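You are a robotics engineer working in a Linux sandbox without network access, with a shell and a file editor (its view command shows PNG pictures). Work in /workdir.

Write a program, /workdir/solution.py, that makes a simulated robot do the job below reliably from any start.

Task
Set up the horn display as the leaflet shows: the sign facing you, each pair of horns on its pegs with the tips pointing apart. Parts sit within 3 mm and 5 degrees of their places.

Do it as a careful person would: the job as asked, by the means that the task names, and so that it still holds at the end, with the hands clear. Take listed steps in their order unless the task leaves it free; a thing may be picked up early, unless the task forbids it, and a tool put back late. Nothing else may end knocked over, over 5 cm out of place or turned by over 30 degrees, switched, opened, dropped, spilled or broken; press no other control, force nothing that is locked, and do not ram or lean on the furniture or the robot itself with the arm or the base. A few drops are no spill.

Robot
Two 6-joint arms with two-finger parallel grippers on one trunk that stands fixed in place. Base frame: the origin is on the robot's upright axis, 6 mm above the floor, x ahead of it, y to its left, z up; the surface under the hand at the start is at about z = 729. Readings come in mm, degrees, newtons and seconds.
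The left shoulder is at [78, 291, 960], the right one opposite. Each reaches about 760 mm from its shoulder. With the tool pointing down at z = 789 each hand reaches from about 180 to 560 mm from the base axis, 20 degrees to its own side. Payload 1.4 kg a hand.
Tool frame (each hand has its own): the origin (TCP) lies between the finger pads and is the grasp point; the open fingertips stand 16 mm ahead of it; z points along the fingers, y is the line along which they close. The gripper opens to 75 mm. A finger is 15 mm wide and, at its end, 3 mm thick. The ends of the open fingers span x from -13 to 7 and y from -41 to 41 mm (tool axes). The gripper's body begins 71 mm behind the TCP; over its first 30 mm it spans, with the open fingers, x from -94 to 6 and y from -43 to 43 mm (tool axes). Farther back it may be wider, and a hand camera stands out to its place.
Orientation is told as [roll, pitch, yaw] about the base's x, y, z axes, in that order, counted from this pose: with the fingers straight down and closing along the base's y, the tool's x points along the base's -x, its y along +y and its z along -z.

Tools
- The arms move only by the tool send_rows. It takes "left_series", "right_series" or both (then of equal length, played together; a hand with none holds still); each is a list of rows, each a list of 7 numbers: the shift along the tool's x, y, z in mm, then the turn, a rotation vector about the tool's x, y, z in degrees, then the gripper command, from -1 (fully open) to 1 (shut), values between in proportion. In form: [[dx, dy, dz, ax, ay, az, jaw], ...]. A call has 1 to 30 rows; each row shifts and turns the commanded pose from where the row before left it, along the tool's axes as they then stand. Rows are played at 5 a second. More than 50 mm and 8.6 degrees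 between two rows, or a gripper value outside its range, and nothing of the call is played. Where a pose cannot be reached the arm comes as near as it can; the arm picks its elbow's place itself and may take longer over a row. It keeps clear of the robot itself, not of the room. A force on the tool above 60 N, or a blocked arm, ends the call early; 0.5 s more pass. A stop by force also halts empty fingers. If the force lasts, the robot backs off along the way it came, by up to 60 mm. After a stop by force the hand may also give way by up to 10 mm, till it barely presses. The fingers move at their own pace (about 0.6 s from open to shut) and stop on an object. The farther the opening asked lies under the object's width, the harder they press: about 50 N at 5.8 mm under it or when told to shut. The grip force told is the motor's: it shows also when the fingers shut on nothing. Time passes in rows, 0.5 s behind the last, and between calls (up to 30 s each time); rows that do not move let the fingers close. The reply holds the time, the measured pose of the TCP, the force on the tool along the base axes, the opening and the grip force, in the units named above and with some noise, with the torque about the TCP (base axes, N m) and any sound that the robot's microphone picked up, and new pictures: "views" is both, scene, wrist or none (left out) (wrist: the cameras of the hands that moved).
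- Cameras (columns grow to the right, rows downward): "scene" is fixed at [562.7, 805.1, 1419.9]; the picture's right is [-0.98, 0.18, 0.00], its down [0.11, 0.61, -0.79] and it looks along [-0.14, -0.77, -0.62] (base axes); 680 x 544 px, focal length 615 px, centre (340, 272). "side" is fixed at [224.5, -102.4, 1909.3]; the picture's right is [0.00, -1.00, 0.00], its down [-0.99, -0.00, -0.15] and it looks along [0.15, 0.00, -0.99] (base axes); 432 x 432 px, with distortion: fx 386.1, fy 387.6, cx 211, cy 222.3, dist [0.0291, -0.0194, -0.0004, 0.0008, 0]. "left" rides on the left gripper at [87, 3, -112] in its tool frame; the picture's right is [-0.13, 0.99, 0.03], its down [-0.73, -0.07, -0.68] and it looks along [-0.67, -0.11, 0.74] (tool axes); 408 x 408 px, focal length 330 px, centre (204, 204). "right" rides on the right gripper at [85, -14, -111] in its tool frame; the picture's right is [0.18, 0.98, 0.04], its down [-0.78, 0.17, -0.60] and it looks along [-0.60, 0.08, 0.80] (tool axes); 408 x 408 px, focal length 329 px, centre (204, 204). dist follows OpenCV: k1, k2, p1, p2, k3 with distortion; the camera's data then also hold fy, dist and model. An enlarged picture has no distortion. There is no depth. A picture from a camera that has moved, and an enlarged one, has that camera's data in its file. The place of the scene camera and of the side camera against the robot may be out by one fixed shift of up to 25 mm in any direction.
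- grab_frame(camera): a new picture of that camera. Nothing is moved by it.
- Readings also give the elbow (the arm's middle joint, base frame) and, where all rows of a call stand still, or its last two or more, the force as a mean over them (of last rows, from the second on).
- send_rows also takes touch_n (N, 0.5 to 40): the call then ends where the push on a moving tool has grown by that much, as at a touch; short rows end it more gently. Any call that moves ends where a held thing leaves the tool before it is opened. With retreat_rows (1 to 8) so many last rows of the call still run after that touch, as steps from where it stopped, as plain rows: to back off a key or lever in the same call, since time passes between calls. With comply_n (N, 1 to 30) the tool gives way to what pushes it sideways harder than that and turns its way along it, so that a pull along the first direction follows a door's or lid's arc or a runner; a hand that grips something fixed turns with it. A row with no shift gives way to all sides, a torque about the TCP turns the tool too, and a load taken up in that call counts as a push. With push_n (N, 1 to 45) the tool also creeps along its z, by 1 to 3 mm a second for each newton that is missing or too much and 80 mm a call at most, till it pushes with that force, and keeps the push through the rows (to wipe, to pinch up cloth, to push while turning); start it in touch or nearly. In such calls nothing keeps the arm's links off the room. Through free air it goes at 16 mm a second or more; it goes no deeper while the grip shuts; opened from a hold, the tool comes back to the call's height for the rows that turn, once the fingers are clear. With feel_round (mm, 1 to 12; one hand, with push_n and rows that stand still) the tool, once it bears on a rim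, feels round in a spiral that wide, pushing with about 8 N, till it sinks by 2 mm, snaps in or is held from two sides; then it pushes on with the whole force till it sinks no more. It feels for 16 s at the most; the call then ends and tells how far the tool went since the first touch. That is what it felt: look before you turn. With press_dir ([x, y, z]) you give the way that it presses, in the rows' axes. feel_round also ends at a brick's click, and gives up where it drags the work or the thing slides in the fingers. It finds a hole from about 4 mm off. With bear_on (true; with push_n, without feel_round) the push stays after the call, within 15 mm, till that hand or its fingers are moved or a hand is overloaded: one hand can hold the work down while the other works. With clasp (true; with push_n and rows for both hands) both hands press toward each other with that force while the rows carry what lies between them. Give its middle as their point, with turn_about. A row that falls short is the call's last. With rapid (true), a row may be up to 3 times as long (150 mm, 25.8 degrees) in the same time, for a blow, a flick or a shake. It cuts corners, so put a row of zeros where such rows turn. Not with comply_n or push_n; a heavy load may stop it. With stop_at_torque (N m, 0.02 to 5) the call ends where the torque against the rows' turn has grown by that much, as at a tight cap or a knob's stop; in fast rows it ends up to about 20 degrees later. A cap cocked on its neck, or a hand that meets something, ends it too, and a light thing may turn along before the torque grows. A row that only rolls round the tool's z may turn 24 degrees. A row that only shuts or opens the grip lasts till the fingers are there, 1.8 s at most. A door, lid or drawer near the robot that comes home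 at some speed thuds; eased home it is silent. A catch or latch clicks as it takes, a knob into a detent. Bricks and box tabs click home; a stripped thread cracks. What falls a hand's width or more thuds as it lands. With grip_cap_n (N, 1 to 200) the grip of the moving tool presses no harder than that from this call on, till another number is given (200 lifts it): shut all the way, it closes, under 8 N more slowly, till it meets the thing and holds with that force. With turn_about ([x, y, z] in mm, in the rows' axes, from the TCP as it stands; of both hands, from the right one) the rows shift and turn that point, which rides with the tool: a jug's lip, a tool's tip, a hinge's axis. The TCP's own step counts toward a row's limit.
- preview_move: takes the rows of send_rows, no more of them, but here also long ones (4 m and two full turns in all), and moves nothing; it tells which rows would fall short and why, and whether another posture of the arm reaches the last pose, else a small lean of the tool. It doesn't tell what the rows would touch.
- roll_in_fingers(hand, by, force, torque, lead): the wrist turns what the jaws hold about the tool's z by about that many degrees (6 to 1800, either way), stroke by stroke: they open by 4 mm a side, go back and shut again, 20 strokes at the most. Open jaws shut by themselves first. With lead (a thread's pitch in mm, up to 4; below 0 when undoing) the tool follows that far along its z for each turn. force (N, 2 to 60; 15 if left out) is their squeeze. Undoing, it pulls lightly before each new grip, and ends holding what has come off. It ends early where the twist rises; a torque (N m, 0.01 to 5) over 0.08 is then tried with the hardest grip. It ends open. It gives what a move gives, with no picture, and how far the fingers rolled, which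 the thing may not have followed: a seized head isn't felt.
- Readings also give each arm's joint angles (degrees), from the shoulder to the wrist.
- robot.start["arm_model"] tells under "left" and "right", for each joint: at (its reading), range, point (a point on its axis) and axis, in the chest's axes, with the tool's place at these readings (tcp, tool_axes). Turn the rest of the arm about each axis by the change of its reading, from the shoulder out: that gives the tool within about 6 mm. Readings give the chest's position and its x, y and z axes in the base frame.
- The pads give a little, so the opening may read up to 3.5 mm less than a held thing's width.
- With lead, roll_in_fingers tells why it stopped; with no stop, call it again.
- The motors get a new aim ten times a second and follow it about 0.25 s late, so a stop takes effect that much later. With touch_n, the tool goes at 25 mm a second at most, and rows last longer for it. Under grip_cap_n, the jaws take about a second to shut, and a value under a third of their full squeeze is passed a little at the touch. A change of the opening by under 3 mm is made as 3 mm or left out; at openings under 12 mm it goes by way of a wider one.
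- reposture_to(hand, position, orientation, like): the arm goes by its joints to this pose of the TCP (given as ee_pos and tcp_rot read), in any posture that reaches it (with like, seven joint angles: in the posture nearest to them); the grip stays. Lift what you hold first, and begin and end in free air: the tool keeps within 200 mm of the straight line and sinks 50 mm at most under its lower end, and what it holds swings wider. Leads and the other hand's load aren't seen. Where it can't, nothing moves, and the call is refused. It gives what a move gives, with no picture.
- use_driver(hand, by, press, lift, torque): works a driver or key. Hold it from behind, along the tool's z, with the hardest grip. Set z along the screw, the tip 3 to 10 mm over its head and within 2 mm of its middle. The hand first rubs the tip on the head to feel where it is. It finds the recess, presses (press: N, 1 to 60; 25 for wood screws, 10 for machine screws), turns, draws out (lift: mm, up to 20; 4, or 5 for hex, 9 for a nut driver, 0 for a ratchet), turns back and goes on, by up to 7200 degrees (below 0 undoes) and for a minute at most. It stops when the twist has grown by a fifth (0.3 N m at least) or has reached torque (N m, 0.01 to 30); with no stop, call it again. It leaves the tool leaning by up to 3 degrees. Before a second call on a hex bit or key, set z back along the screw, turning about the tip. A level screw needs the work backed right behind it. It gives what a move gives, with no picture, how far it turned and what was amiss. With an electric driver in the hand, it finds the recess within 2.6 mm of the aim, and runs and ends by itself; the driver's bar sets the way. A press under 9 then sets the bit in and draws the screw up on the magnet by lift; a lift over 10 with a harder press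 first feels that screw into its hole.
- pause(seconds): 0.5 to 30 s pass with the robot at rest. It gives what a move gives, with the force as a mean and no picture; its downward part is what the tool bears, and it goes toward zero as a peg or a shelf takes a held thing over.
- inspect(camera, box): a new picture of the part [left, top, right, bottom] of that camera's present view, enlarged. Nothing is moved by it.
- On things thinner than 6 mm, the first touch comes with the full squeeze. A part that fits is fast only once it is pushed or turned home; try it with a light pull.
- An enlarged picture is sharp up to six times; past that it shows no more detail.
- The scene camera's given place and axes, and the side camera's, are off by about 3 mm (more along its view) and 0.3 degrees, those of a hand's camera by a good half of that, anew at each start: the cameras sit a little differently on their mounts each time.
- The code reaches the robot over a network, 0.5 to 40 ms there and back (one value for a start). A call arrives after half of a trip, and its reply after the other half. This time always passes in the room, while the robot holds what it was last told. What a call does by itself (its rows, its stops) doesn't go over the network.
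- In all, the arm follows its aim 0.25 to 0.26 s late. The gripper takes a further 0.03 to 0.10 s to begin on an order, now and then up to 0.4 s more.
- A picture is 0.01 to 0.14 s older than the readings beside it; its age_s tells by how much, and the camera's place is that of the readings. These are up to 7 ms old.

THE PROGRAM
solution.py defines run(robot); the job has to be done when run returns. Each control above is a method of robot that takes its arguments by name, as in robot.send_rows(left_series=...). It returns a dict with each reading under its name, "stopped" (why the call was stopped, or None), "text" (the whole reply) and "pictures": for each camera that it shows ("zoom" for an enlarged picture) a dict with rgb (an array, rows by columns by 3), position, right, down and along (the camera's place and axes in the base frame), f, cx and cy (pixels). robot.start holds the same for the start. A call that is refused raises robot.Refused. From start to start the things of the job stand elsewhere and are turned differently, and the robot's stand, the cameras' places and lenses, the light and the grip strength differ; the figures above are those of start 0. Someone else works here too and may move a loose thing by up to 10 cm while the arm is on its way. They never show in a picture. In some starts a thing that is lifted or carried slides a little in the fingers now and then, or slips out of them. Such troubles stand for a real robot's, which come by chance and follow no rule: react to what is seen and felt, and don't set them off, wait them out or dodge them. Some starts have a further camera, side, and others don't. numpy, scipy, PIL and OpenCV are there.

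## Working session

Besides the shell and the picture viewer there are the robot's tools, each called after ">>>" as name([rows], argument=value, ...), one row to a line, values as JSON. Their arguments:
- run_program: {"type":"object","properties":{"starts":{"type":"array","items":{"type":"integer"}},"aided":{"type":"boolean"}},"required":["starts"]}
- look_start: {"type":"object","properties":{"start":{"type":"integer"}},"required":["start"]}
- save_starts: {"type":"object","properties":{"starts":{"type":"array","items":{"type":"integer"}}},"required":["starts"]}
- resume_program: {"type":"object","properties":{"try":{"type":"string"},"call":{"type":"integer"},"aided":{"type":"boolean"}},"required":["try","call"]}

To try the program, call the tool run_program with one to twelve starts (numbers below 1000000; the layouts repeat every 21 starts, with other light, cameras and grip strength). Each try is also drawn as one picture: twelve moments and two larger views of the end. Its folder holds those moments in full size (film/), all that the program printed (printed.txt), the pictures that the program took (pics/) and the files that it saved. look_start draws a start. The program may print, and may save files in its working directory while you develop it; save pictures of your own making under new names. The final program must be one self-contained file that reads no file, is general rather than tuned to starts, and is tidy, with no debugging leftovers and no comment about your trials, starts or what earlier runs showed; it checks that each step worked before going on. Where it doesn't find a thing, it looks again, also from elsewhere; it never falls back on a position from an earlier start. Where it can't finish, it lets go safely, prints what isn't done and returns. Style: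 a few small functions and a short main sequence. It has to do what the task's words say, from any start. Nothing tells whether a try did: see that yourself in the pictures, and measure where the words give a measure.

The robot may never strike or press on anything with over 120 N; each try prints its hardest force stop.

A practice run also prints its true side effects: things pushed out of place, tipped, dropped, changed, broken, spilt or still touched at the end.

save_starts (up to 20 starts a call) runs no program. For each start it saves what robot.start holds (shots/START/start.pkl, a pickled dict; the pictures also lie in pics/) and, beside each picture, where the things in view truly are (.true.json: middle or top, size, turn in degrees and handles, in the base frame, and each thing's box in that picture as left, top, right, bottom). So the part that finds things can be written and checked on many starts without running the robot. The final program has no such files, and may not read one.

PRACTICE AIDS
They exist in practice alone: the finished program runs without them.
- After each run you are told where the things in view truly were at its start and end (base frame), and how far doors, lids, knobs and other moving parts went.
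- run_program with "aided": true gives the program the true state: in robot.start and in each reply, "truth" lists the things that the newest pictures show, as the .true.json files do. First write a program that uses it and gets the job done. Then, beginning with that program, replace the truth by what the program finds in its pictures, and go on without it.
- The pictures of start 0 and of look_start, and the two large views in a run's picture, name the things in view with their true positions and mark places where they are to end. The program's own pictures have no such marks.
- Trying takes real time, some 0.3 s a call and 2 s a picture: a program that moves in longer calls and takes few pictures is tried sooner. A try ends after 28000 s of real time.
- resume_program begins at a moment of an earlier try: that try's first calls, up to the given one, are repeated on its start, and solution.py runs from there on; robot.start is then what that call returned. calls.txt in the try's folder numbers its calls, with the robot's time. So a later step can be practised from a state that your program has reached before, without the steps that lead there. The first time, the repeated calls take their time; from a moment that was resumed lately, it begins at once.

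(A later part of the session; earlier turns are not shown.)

>>> run_program(starts=[21,27,29,32,35,34,23,28,31], aided=true)

```text
start 21: the program ran to its end; ended at 1676 s after 1614 calls; force stops 0; side effects: none; picture: runs/023_start21/film.png
truly, at the start (base frame, mm): stepped side middle [581.0, 58.0, 823.0], turned 83.0 degrees; peg shelf middle [382.0, 53.0, 759.0], turned -97.0 degrees; stepped side middle [529.0, -338.0, 823.0], turned 83.0 degrees; peg shelf middle [338.0, -283.0, 759.0], turned 83.0 degrees; stall sign middle [418.0, -123.0, 778.0], turned 83.0 degrees; black stall horn middle [613.0, 270.0, 774.0], turned 154.0 degrees; black stall horn middle [479.0, 203.0, 774.0], turned -156.0 degrees; red stall horn middle [625.0, 124.0, 774.0], turned -162.0 degrees; red stall horn middle [467.0, -536.0, 774.0], turned -13.0 degrees; gold stall horn middle [530.0, 370.0, 740.0], turned 78.0 degrees; gold stall horn middle [571.0, 123.0, 774.0], turned -146.0 degrees; green stall horn middle [532.0, -513.0, 774.0], turned 92.0 degrees; green stall horn middle [415.0, -316.0, 774.0], turned -17.0 degrees; white stall horn middle [358.0, -515.0, 774.0], turned 61.0 degrees; white stall horn middle [669.0, -595.0, 741.0], turned 84.0 degrees; blue stall horn middle [678.0, 232.0, 774.0], turned 124.0 degrees
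truly, at the end (base frame, mm): stepped side middle [590.0, -12.0, 827.0], turned -97.0 degrees; peg shelf middle [530.0, -138.0, 807.0], turned -97.0 degrees; stepped side middle [556.0, -274.0, 827.0], turned -97.0 degrees; peg shelf middle [586.0, -145.0, 851.0], turned 83.0 degrees; stall sign middle [627.0, -150.0, 913.0], turned -97.0 degrees; black stall horn middle [590.0, -114.0, 884.0], turned 174.0 degrees; black stall horn middle [598.0, -54.0, 884.0], turned -9.0 degrees; red stall horn middle [574.0, -236.0, 884.0], turned 172.0 degrees; red stall horn middle [582.0, -177.0, 884.0], turned -8.0 degrees; gold stall horn middle [534.0, -106.0, 839.0], turned 173.0 degrees; gold stall horn middle [542.0, -47.0, 839.0], turned -9.0 degrees; green stall horn middle [519.0, -229.0, 839.0], turned 175.0 degrees; green stall horn middle [526.0, -170.0, 839.0], turned -9.0 degrees; white stall horn middle [487.0, -39.0, 794.0], turned -7.0 degrees; white stall horn middle [480.0, -99.0, 794.0], turned 174.0 degrees; blue stall horn middle [471.0, -162.0, 794.0], turned -7.0 degrees
At the right side: the right arm was stopped (out of reach).
At the sign: something is in the way of the left hand.
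The display is set up.
TRUE 0/0 0/0 2/0 1/0 1/0 1/-2 1/-1 1/1 1/-1 1/-2 1/2 1/0 1/-2 1/0 60/-180 1/1 1/0
calls 1614 real 2456 cpu 222 MB 364

start 27: the program ran to its end; ended at 2742 s after 2399 calls; force stops 0; side effects: none; picture: runs/023_start27/film.png
truly, at the start (base frame, mm): stepped side middle [601.0, 68.0, 833.0], turned 80.0 degrees; peg shelf middle [389.0, 65.0, 771.0], turned 78.0 degrees; stepped side middle [534.0, -316.0, 833.0], turned 80.0 degrees; peg shelf middle [342.0, -243.0, 771.0], turned 80.0 degrees; stall sign middle [434.0, -101.0, 789.0], turned 80.0 degrees; black stall horn middle [551.0, 213.0, 786.0], turned -56.0 degrees; black stall horn middle [516.0, -509.0, 786.0], turned 65.0 degrees; blue stall horn middle [469.0, -370.0, 786.0], turned 157.0 degrees; blue stall horn middle [637.0, 231.0, 786.0], turned -144.0 degrees; red stall horn middle [667.0, 118.0, 786.0], turned -174.0 degrees; red stall horn middle [705.0, 255.0, 786.0], turned 152.0 degrees; green stall horn middle [323.0, -456.0, 786.0], turned 135.0 degrees; green stall horn middle [452.0, 398.0, 753.0], turned -107.0 degrees; white stall horn middle [578.0, -431.0, 786.0], turned -152.0 degrees; white stall horn middle [393.0, -328.0, 786.0], turned 39.0 degrees; gold stall horn middle [441.0, 273.0, 786.0], turned 14.0 degrees
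truly, at the end (base frame, mm): stepped side middle [606.0, 0.0, 838.0], turned -100.0 degrees; peg shelf middle [542.0, -119.0, 817.0], turned 80.0 degrees; stepped side middle [562.0, -254.0, 838.0], turned -100.0 degrees; peg shelf middle [596.0, -129.0, 861.0], turned -100.0 degrees; stall sign middle [637.0, -137.0, 922.0], turned -100.0 degrees; black stall horn middle [601.0, -99.0, 893.0], turned 171.0 degrees; black stall horn middle [611.0, -41.0, 893.0], turned -8.0 degrees; blue stall horn middle [581.0, -218.0, 893.0], turned 171.0 degrees; blue stall horn middle [591.0, -160.0, 893.0], turned -12.0 degrees; red stall horn middle [548.0, -88.0, 849.0], turned 172.0 degrees; red stall horn middle [557.0, -31.0, 849.0], turned -9.0 degrees; green stall horn middle [527.0, -208.0, 849.0], turned 170.0 degrees; green stall horn middle [537.0, -149.0, 849.0], turned -12.0 degrees; white stall horn middle [495.0, -80.0, 805.0], turned 172.0 degrees; white stall horn middle [504.0, -22.0, 805.0], turned -9.0 degrees; gold stall horn middle [484.0, -141.0, 805.0], turned -10.0 degrees
At the left black horn: the left arm was stopped (stopped in row 5 (left hand): the held thing left the tool; the commanded pose is now the measured one).
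At the right black horn: something is in the way of the left hand.
Not done: right white horn.
TRUE 0/-0 0/-0 1/-0 0/-0 1/-0 1/2 0/1 1/1 0/-2 1/1 1/-0 1/2 1/-2 0/1 59/180 1/2 1/-0
calls 2399 real 3852 cpu 298 MB 362

start 29: the program ran to its end; ended at 525 s after 416 calls; force stops 0; side effects: none; picture: runs/023_start29/film.png
truly, at the start (base frame, mm): stepped side middle [478.0, -38.0, 827.0], turned 78.0 degrees; peg shelf middle [287.0, -26.0, 765.0], turned 78.0 degrees; stepped side middle [395.0, -414.0, 827.0], turned 78.0 degrees; peg shelf middle [216.0, -345.0, 765.0], turned 78.0 degrees; stall sign middle [306.0, -197.0, 784.0], turned 78.0 degrees; black stall horn middle [443.0, 98.0, 780.0], turned -88.0 degrees; black stall horn middle [401.0, -657.0, 770.0], turned 103.0 degrees; gold stall horn middle [357.0, 276.0, 748.0], turned 7.0 degrees; gold stall horn middle [228.0, -568.0, 780.0], turned -57.0 degrees; red stall horn middle [584.0, 134.0, 780.0], turned -173.0 degrees; red stall horn middle [546.0, 57.0, 780.0], turned -157.0 degrees; green stall horn middle [167.0, -520.0, 780.0], turned -137.0 degrees; green stall horn middle [439.0, 275.0, 748.0], turned -108.0 degrees; white stall horn middle [395.0, -574.0, 780.0], turned 26.0 degrees; white stall horn middle [396.0, -451.0, 780.0], turned -140.0 degrees; blue stall horn middle [341.0, -646.0, 770.0], turned 156.0 degrees
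truly, at the end (base frame, mm): stepped side middle [427.0, -354.0, 832.0], turned -102.0 degrees; peg shelf middle [287.0, -26.0, 765.0], turned 78.0 degrees; stepped side middle [481.0, -106.0, 832.0], turned -103.0 degrees; peg shelf middle [414.0, -221.0, 811.0], turned -102.0 degrees; stall sign middle [306.0, -197.0, 784.0], turned 78.0 degrees; black stall horn middle [443.0, 98.0, 780.0], turned -88.0 degrees; black stall horn middle [401.0, -657.0, 770.0], turned 103.0 degrees; gold stall horn middle [357.0, 276.0, 748.0], turned 7.0 degrees; gold stall horn middle [228.0, -568.0, 780.0], turned -57.0 degrees; red stall horn middle [584.0, 134.0, 780.0], turned -173.0 degrees; red stall horn middle [546.0, 57.0, 780.0], turned -157.0 degrees; green stall horn middle [167.0, -520.0, 780.0], turned -137.0 degrees; green stall horn middle [439.0, 275.0, 748.0], turned -108.0 degrees; white stall horn middle [395.0, -574.0, 780.0], turned 26.0 degrees; white stall horn middle [396.0, -451.0, 780.0], turned -140.0 degrees; blue stall horn middle [341.0, -646.0, 770.0], turned 156.0 degrees
At the lower shelf: there is no room for the arm.
At the lower shelf: there is no room for the arm.
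lours(tints, names)):
                                   ~~~~~~~~~~~~^^^^^^^^^^^^^^
  File "solution.py", line 1361, in name_colours
    misses = (np.reshape(tints, (-1, 1, 3)) - np.log([COLOURS[name] for name in names])) @ CONTRAST
              ~~~~~~~~~~~~~~~~~~~~~~~~~~~~~~^~~~~~~~~~~~~~~~~~~~~~~~~~~~~~~~~~~~~~~~~~~
ValueError: operands could not be broadcast together with shapes (0,1,3) (0,) 

calls 416 real 751 cpu 108 MB 303

start 32: the program ran to its end; ended at 884 s after 796 calls; force stops 0; side effects: none; picture: runs/023_start32/film.png
truly, at the start (base frame, mm): stepped side middle [554.0, 44.0, 830.0], turned 80.0 degrees; peg shelf middle [361.0, 50.0, 768.0], turned 81.0 degrees; stepped side middle [485.0, -339.0, 830.0], turned 80.0 degrees; peg shelf middle [287.0, -283.0, 768.0], turned 83.0 degrees; stall sign middle [387.0, -123.0, 786.0], turned 80.0 degrees; black stall horn middle [504.0, -538.0, 783.0], turned -171.0 degrees; black stall horn middle [512.0, 200.0, 783.0], turned -85.0 degrees; red stall horn middle [547.0, -439.0, 783.0], turned 166.0 degrees; red stall horn middle [352.0, -316.0, 783.0], turned 160.0 degrees; blue stall horn middle [592.0, 222.0, 783.0], turned -44.0 degrees; blue stall horn middle [636.0, 105.0, 783.0], turned -18.0 degrees; green stall horn middle [754.0, 179.0, 750.0], turned 163.0 degrees; green stall horn middle [602.0, 277.0, 772.0], turned -52.0 degrees; white stall horn middle [426.0, -566.0, 772.0], turned 179.0 degrees; white stall horn middle [338.0, -397.0, 783.0], turned 10.0 degrees; gold stall horn middle [424.0, 226.0, 783.0], turned -53.0 degrees
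truly, at the end (base frame, mm): stepped side middle [564.0, -25.0, 835.0], turned -101.0 degrees; peg shelf middle [497.0, -142.0, 815.0], turned 79.0 degrees; stepped side middle [514.0, -276.0, 835.0], turned -101.0 degrees; peg shelf middle [551.0, -153.0, 858.0], turned 79.0 degrees; stall sign middle [592.0, -159.0, 928.0], turned -101.0 degrees; black stall horn middle [504.0, -538.0, 783.0], turned -171.0 degrees; black stall horn middle [512.0, 200.0, 783.0], turned -85.0 degrees; red stall horn middle [547.0, -439.0, 783.0], turned 166.0 degrees; red stall horn middle [352.0, -316.0, 783.0], turned 160.0 degrees; blue stall horn middle [592.0, 222.0, 783.0], turned -44.0 degrees; blue stall horn middle [636.0, 105.0, 783.0], turned -18.0 degrees; green stall horn middle [754.0, 179.0, 750.0], turned 163.0 degrees; green stall horn middle [602.0, 277.0, 772.0], turned -52.0 degrees; white stall horn middle [426.0, -566.0, 772.0], turned 179.0 degrees; white stall horn middle [338.0, -397.0, 783.0], turned 10.0 degrees; gold stall horn middle [424.0, 226.0, 783.0], turned -53.0 degrees
At the sign: the sign is stuck.
Not found: 1 of the sign parts.
lours(tints, names)):
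                                   ~~~~~~~~~~~~^^^^^^^^^^^^^^
  File "solution.py", line 1361, in name_colours
    misses = (np.reshape(tints, (-1, 1, 3)) - np.log([COLOURS[name] for name in names])) @ CONTRAST
              ~~~~~~~~~~~~~~~~~~~~~~~~~~~~~~^~~~~~~~~~~~~~~~~~~~~~~~~~~~~~~~~~~~~~~~~~~
ValueError: operands could not be broadcast together with shapes (0,1,3) (0,) 

calls 796 real 1176 cpu 125 MB 222

start 35: the program ran to its end; ended at 1104 s after 668 calls; force stops 0; side effects: display board was pushed out of place; picture: runs/023_start35/film.png
truly, at the start (base frame, mm): stepped side middle [550.0, 169.0, 823.0], turned 90.0 degrees; peg shelf middle [345.0, 155.0, 759.0], turned 93.0 degrees; stepped side middle [568.0, -199.0, 823.0], turned 92.0 degrees; peg shelf middle [357.0, -168.0, 759.0], turned 98.0 degrees; stall sign middle [422.0, -5.0, 778.0], turned 92.0 degrees; black stall horn middle [719.0, 421.0, 741.0], turned -113.0 degrees; black stall horn middle [346.0, 374.0, 774.0], turned -41.0 degrees; gold stall horn middle [387.0, -385.0, 774.0], turned -87.0 degrees; gold stall horn middle [497.0, -407.0, 774.0], turned 64.0 degrees; red stall horn middle [561.0, 253.0, 774.0], turned 171.0 degrees; red stall horn middle [484.0, 390.0, 774.0], turned 72.0 degrees; green stall horn middle [521.0, -361.0, 774.0], turned -140.0 degrees; green stall horn middle [588.0, -313.0, 774.0], turned 134.0 degrees; white stall horn middle [612.0, 361.0, 774.0], turned -75.0 degrees; white stall horn middle [452.0, -238.0, 774.0], turned 84.0 degrees; blue stall horn middle [738.0, -400.0, 741.0], turned 120.0 degrees
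truly, at the end (base frame, mm): stepped side middle [532.0, 311.0, 757.0], turned -91.0 degrees; peg shelf middle [326.0, 240.0, 759.0], turned 90.0 degrees; stepped side middle [529.0, -133.0, 823.0], turned 89.0 degrees; peg shelf middle [317.0, -79.0, 759.0], turned 95.0 degrees; stall sign middle [394.0, 76.0, 778.0], turned 89.0 degrees; black stall horn middle [719.0, 421.0, 741.0], turned -113.0 degrees; black stall horn middle [339.0, 458.0, 774.0], turned -45.0 degrees; gold stall horn middle [336.0, -299.0, 774.0], turned -91.0 degrees; gold stall horn middle [444.0, -327.0, 774.0], turned 60.0 degrees; red stall horn middle [548.0, 352.0, 774.0], turned 164.0 degrees; red stall horn middle [477.0, 467.0, 774.0], turned 69.0 degrees; green stall horn middle [472.0, -284.0, 774.0], turned -142.0 degrees; green stall horn middle [542.0, -239.0, 774.0], turned 130.0 degrees; white stall horn middle [604.0, 432.0, 774.0], turned -78.0 degrees; white stall horn middle [409.0, -156.0, 774.0], turned 81.0 degrees; blue stall horn middle [738.0, -400.0, 741.0], turned 120.0 degrees
Not found: 2 of the side parts.
Not found: 2 of the side parts.
lours(tints, names)):
                                   ~~~~~~~~~~~~^^^^^^^^^^^^^^
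  File "solution.py", line 1361, in name_colours
    misses = (np.reshape(tints, (-1, 1, 3)) - np.log([COLOURS[name] for name in names])) @ CONTRAST
              ~~~~~~~~~~~~~~~~~~~~~~~~~~~~~~^~~~~~~~~~~~~~~~~~~~~~~~~~~~~~~~~~~~~~~~~~~
ValueError: operands could not be broadcast together with shapes (0,1,3) (0,) 

calls 668 real 1135 cpu 171 MB 234

start 34: the program ran to its end; ended at 1352 s after 894 calls; force stops 0; side effects: ds sign is still touched; picture: runs/023_start34/film.png
truly, at the start (base frame, mm): stepped side middle [480.0, 92.0, 826.0], turned 87.0 degrees; peg shelf middle [296.0, 73.0, 767.0], turned 87.0 degrees; stepped side middle [463.0, -279.0, 826.0], turned 87.0 degrees; peg shelf middle [294.0, -240.0, 767.0], turned 88.0 degrees; stall sign middle [343.0, -87.0, 784.0], turned 87.0 degrees; black stall horn middle [533.0, 332.0, 771.0], turned -126.0 degrees; black stall horn middle [484.0, 218.0, 781.0], turned -133.0 degrees; blue stall horn middle [376.0, 130.0, 781.0], turned -91.0 degrees; blue stall horn middle [378.0, -369.0, 781.0], turned 48.0 degrees; red stall horn middle [435.0, -449.0, 781.0], turned -174.0 degrees; red stall horn middle [442.0, -323.0, 781.0], turned -178.0 degrees; green stall horn middle [299.0, 370.0, 750.0], turned 149.0 degrees; green stall horn middle [569.0, 183.0, 781.0], turned 103.0 degrees; white stall horn middle [282.0, -493.0, 771.0], turned -78.0 degrees; white stall horn middle [552.0, -572.0, 750.0], turned 85.0 degrees; gold stall horn middle [388.0, 373.0, 750.0], turned -148.0 degrees
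truly, at the end (base frame, mm): stepped side middle [495.0, 28.0, 831.0], turned -93.0 degrees; peg shelf middle [450.0, -92.0, 811.0], turned 87.0 degrees; stepped side middle [483.0, -217.0, 831.0], turned -93.0 degrees; peg shelf middle [502.0, -95.0, 853.0], turned 87.0 degrees; stall sign middle [532.0, -99.0, 899.0], turned -97.0 degrees; black stall horn middle [533.0, 332.0, 771.0], turned -126.0 degrees; black stall horn middle [484.0, 218.0, 781.0], turned -133.0 degrees; blue stall horn middle [376.0, 130.0, 781.0], turned -91.0 degrees; blue stall horn middle [378.0, -369.0, 781.0], turned 48.0 degrees; red stall horn middle [435.0, -449.0, 781.0], turned -174.0 degrees; red stall horn middle [442.0, -323.0, 781.0], turned -178.0 degrees; green stall horn middle [299.0, 370.0, 750.0], turned 149.0 degrees; green stall horn middle [569.0, 183.0, 781.0], turned 103.0 degrees; white stall horn middle [282.0, -493.0, 771.0], turned -78.0 degrees; white stall horn middle [552.0, -572.0, 750.0], turned 85.0 degrees; gold stall horn middle [388.0, 373.0, 750.0], turned -148.0 degrees
At the left side: the place for the side is not where it should be.
At the sign: no free way was found for the arm.
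At the sign: no free way was found for the arm.
At the sign: no free way was found for the arm.
At the sign: no free way was found for the arm.
At the sign: no free way was found for the arm.
At the sign: no free way was found for the arm.
At the sign: no free way was found for the arm.
At the sign: no free way was found for the arm.
At the sign: no free way was found for the arm.
At the sign: no free way was found for the arm.
At the sign: no free way was found for the arm.
At the sign: no free way was found for the arm.
At the sign: no free way was found for the arm.
At the sign: no free way was found for the arm.
At the sign: no free way was found for the arm.
At the sign: no free way was found for the arm.
At the sign: no free way was found for the arm.
At the sign: no free way was found for the arm.
At the sign: no free way was found for the arm.
At the sign: no free way was found for the arm.
At the sign: no free way was found for the arm.
At the sign: no free way was found for the arm.
At the sign: no free way was found for the arm.
At the sign: no free way was found for the arm.
At the sign: no free way was found for the arm.
At the sign: no free way was found for the arm.
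At the sign: no free way was found for the arm.
At the sign: no free way was found for the arm.
At the sign: no free way was found for the arm.
At the sign: no free way was found for the arm.
At the sign: no free way was found for the arm.
At the sign: no free way was found for the arm.
At the sign: no free way was found for the arm.
At the sign: there is no room for the arm.
At the sign: no free way was found for the arm.
Not done: sign, left black horn, right blue horn, right black horn, left blue horn, left red horn, right green horn, right red horn, left green horn, left white horn, right gold horn, right white horn, left gold horn.
TRUE 0/-0 0/-0 1/-0 1/-0 15/-4t5 250/-130 245/-129 302/50 291/51 322/-175 387/-74 267/5 334/106 504/-75 551/35t110 449/105 495/-145t110
calls 894 real 2566 cpu 612 MB 280

start 23: the program ran to its end; ended at 2056 s after 1949 calls; force stops 0; side effects: none; picture: runs/023_start23/film.png
truly, at the start (base frame, mm): stepped side middle [506.0, 3.0, 823.0], turned 84.0 degrees; peg shelf middle [320.0, -6.0, 763.0], turned 84.0 degrees; stepped side middle [457.0, -386.0, 823.0], turned 87.0 degrees; peg shelf middle [288.0, -323.0, 763.0], turned -96.0 degrees; stall sign middle [358.0, -170.0, 781.0], turned 84.0 degrees; black stall horn middle [339.0, -444.0, 777.0], turned -34.0 degrees; black stall horn middle [399.0, -434.0, 777.0], turned -108.0 degrees; red stall horn middle [377.0, -602.0, 767.0], turned 113.0 degrees; red stall horn middle [412.0, 249.0, 767.0], turned -92.0 degrees; blue stall horn middle [329.0, 185.0, 777.0], turned -119.0 degrees; blue stall horn middle [391.0, 6.0, 777.0], turned -117.0 degrees; green stall horn middle [557.0, 127.0, 777.0], turned 3.0 degrees; green stall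 horn middle [528.0, -519.0, 777.0], turned -106.0 degrees; white stall horn middle [363.0, -511.0, 777.0], turned -140.0 degrees; white stall horn middle [456.0, 116.0, 777.0], turned -164.0 degrees; gold stall horn middle [549.0, 188.0, 777.0], turned -160.0 degrees
truly, at the end (base frame, mm): stepped side middle [492.0, -307.0, 827.0], turned -96.0 degrees; peg shelf middle [464.0, -181.0, 808.0], turned 84.0 degrees; stepped side middle [516.0, -62.0, 827.0], turned -96.0 degrees; peg shelf middle [516.0, -186.0, 850.0], turned 84.0 degrees; stall sign middle [555.0, -189.0, 908.0], turned -96.0 degrees; black stall horn middle [519.0, -156.0, 880.0], turned 174.0 degrees; black stall horn middle [524.0, -101.0, 880.0], turned -6.0 degrees; red stall horn middle [514.0, -216.0, 880.0], turned -8.0 degrees; red stall horn middle [508.0, -272.0, 880.0], turned 176.0 degrees; blue stall horn middle [468.0, -152.0, 838.0], turned 174.0 degrees; blue stall horn middle [473.0, -95.0, 838.0], turned -5.0 degrees; green stall horn middle [462.0, -211.0, 838.0], turned -7.0 degrees; green stall horn middle [456.0, -267.0, 838.0], turned 175.0 degrees; white stall horn middle [421.0, -90.0, 796.0], turned -8.0 degrees; white stall horn middle [415.0, -146.0, 796.0], turned 174.0 degrees; gold stall horn middle [404.0, -261.0, 796.0], turned 177.0 degrees
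At the sign: something is in the way of the right hand.
The display is set up.
TRUE 0/-0 0/-0 1/-0 1/-0 1/-0 1/-0 1/2 0/-0 1/-2 1/1 1/1 2/-0 1/-1 0/-2 0/3 0/-0 56/-177
calls 1949 real 3336 cpu 271 MB 228

start 28: the program ran to its end; ended at 1034 s after 686 calls; force stops 0; side effects: none; picture: runs/023_start28/film.png
truly, at the start (base frame, mm): stepped side middle [481.0, 327.0, 830.0], turned 101.0 degrees; peg shelf middle [288.0, 263.0, 768.0], turned 104.0 degrees; stepped side middle [554.0, -50.0, 830.0], turned -79.0 degrees; peg shelf middle [355.0, -65.0, 768.0], turned 104.0 degrees; stall sign middle [387.0, 113.0, 787.0], turned 101.0 degrees; black stall horn middle [559.0, 399.0, 783.0], turned -56.0 degrees; black stall horn middle [655.0, -121.0, 783.0], turned -22.0 degrees; gold stall horn middle [368.0, 416.0, 783.0], turned -27.0 degrees; gold stall horn middle [539.0, -106.0, 783.0], turned -109.0 degrees; red stall horn middle [356.0, 482.0, 783.0], turned 172.0 degrees; red stall horn middle [273.0, 440.0, 783.0], turned -21.0 degrees; green stall horn middle [450.0, 504.0, 783.0], turned -145.0 degrees; green stall horn middle [353.0, 286.0, 783.0], turned 105.0 degrees; white stall horn middle [674.0, -274.0, 773.0], turned 167.0 degrees; white stall horn middle [486.0, -296.0, 773.0], turned 110.0 degrees; blue stall horn middle [640.0, -184.0, 783.0], turned 106.0 degrees
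truly, at the end (base frame, mm): stepped side middle [511.0, 266.0, 835.0], turned -79.0 degrees; peg shelf middle [288.0, 263.0, 768.0], turned 104.0 degrees; stepped side middle [554.0, -50.0, 830.0], turned -79.0 degrees; peg shelf middle [355.0, -65.0, 768.0], turned 104.0 degrees; stall sign middle [387.0, 113.0, 787.0], turned 101.0 degrees; black stall horn middle [559.0, 399.0, 783.0], turned -56.0 degrees; black stall horn middle [655.0, -121.0, 783.0], turned -22.0 degrees; gold stall horn middle [368.0, 416.0, 783.0], turned -27.0 degrees; gold stall horn middle [539.0, -106.0, 783.0], turned -109.0 degrees; red stall horn middle [356.0, 482.0, 783.0], turned 172.0 degrees; red stall horn middle [273.0, 440.0, 783.0], turned -21.0 degrees; green stall horn middle [450.0, 504.0, 783.0], turned -145.0 degrees; green stall horn middle [353.0, 286.0, 783.0], turned 105.0 degrees; white stall horn middle [674.0, -274.0, 773.0], turned 167.0 degrees; white stall horn middle [486.0, -296.0, 773.0], turned 110.0 degrees; blue stall horn middle [640.0, -184.0, 783.0], turned 106.0 degrees
Not found: 1 of the side parts.
Not found: 1 of the side parts.
lours(tints, names)):
                                   ~~~~~~~~~~~~^^^^^^^^^^^^^^
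  File "solution.py", line 1361, in name_colours
    misses = (np.reshape(tints, (-1, 1, 3)) - np.log([COLOURS[name] for name in names])) @ CONTRAST
              ~~~~~~~~~~~~~~~~~~~~~~~~~~~~~~^~~~~~~~~~~~~~~~~~~~~~~~~~~~~~~~~~~~~~~~~~~
ValueError: operands could not be broadcast together with shapes (0,1,3) (0,) 

calls 686 real 1070 cpu 162 MB 229

start 31: the program ran to its end; ended at 2415 s after 2148 calls; force stops 0; side effects: none; picture: runs/023_start31/film.png
truly, at the start (base frame, mm): stepped side middle [561.0, 257.0, 837.0], turned 101.0 degrees; peg shelf middle [363.0, 213.0, 773.0], turned 99.0 degrees; stepped side middle [635.0, -133.0, 837.0], turned 101.0 degrees; peg shelf middle [438.0, -140.0, 773.0], turned 101.0 degrees; stall sign middle [463.0, 37.0, 792.0], turned 101.0 degrees; black stall horn middle [307.0, 417.0, 789.0], turned 100.0 degrees; black stall horn middle [475.0, -328.0, 789.0], turned -125.0 degrees; gold stall horn middle [736.0, -295.0, 789.0], turned -48.0 degrees; gold stall horn middle [679.0, -330.0, 789.0], turned 69.0 degrees; blue stall horn middle [441.0, 369.0, 789.0], turned 63.0 degrees; blue stall horn middle [604.0, 449.0, 789.0], turned 106.0 degrees; green stall horn middle [658.0, 331.0, 778.0], turned 28.0 degrees; green stall horn middle [436.0, 290.0, 789.0], turned -15.0 degrees; white stall horn middle [551.0, -359.0, 789.0], turned 126.0 degrees; white stall horn middle [421.0, 426.0, 789.0], turned 171.0 degrees; red stall horn middle [531.0, -183.0, 789.0], turned 26.0 degrees
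truly, at the end (base frame, mm): stepped side middle [640.0, -63.0, 842.0], turned -79.0 degrees; peg shelf middle [573.0, 59.0, 821.0], turned 101.0 degrees; stepped side middle [591.0, 194.0, 842.0], turned -79.0 degrees; peg shelf middle [627.0, 68.0, 866.0], turned 101.0 degrees; stall sign middle [669.0, 75.0, 927.0], turned -79.0 degrees; black stall horn middle [610.0, 158.0, 898.0], turned 11.0 degrees; black stall horn middle [621.0, 99.0, 898.0], turned -171.0 degrees; gold stall horn middle [633.0, 37.0, 898.0], turned 13.0 degrees; gold stall horn middle [644.0, -22.0, 898.0], turned -170.0 degrees; blue stall horn middle [567.0, 90.0, 853.0], turned -170.0 degrees; blue stall horn middle [556.0, 148.0, 853.0], turned 10.0 degrees; green stall horn middle [580.0, 28.0, 853.0], turned 11.0 degrees; green stall horn middle [591.0, -31.0, 853.0], turned -170.0 degrees; white stall horn middle [513.0, 78.0, 809.0], turned -169.0 degrees; white stall horn middle [502.0, 137.0, 809.0], turned 11.0 degrees; red stall horn middle [525.0, 17.0, 809.0], turned 8.0 degrees
At the sign: the left arm was stopped (out of reach).
At the sign: something is in the way of the left hand.
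At the sign: no free way was found for the arm.
At the sign: something is in the way of the left hand.
At the sign: something is in the way of the left hand.
At the sign: something is in the way of the left hand.
The display is set up.
TRUE 0/0 0/0 2/0 1/0 1/0 1/0 1/-1 1/-2 1/2 1/-1 1/-1 2/-1 2/0 0/0 61/177 0/0 1/-3
calls 2148 real 3511 cpu 305 MB 233
```

```bash
cd /workdir && wc -l src/*.py && ls runs/023* | head -30
```

```text
   236 src/act.py
   176 src/arm.py
   144 src/calib.py
   161 src/cell.py
    67 src/geom.py
    56 src/hand.py
    12 src/head.py
    50 src/kin.py
   129 src/main.py
   257 src/plan.py
   249 src/shapes.py
   282 src/survey.py
   238 src/vision.py
   126 src/watch.py
  2183 total
runs/023_start21:
calls.txt
dbg
end.pkl
film
film.png
log.txt
pics
printed.txt
rec.pkl
solution.py
state1000.pkl
state1042.pkl
state1116.pkl
state1168.pkl
state1213.pkl
state124.pkl
state1257.pkl
state1393.pkl
state1517.pkl
state205.pkl
state323.pkl
state406.pkl
state462.pkl
state682.pkl
state767.pkl
state816.pkl
state867.pkl
state908.pkl
```

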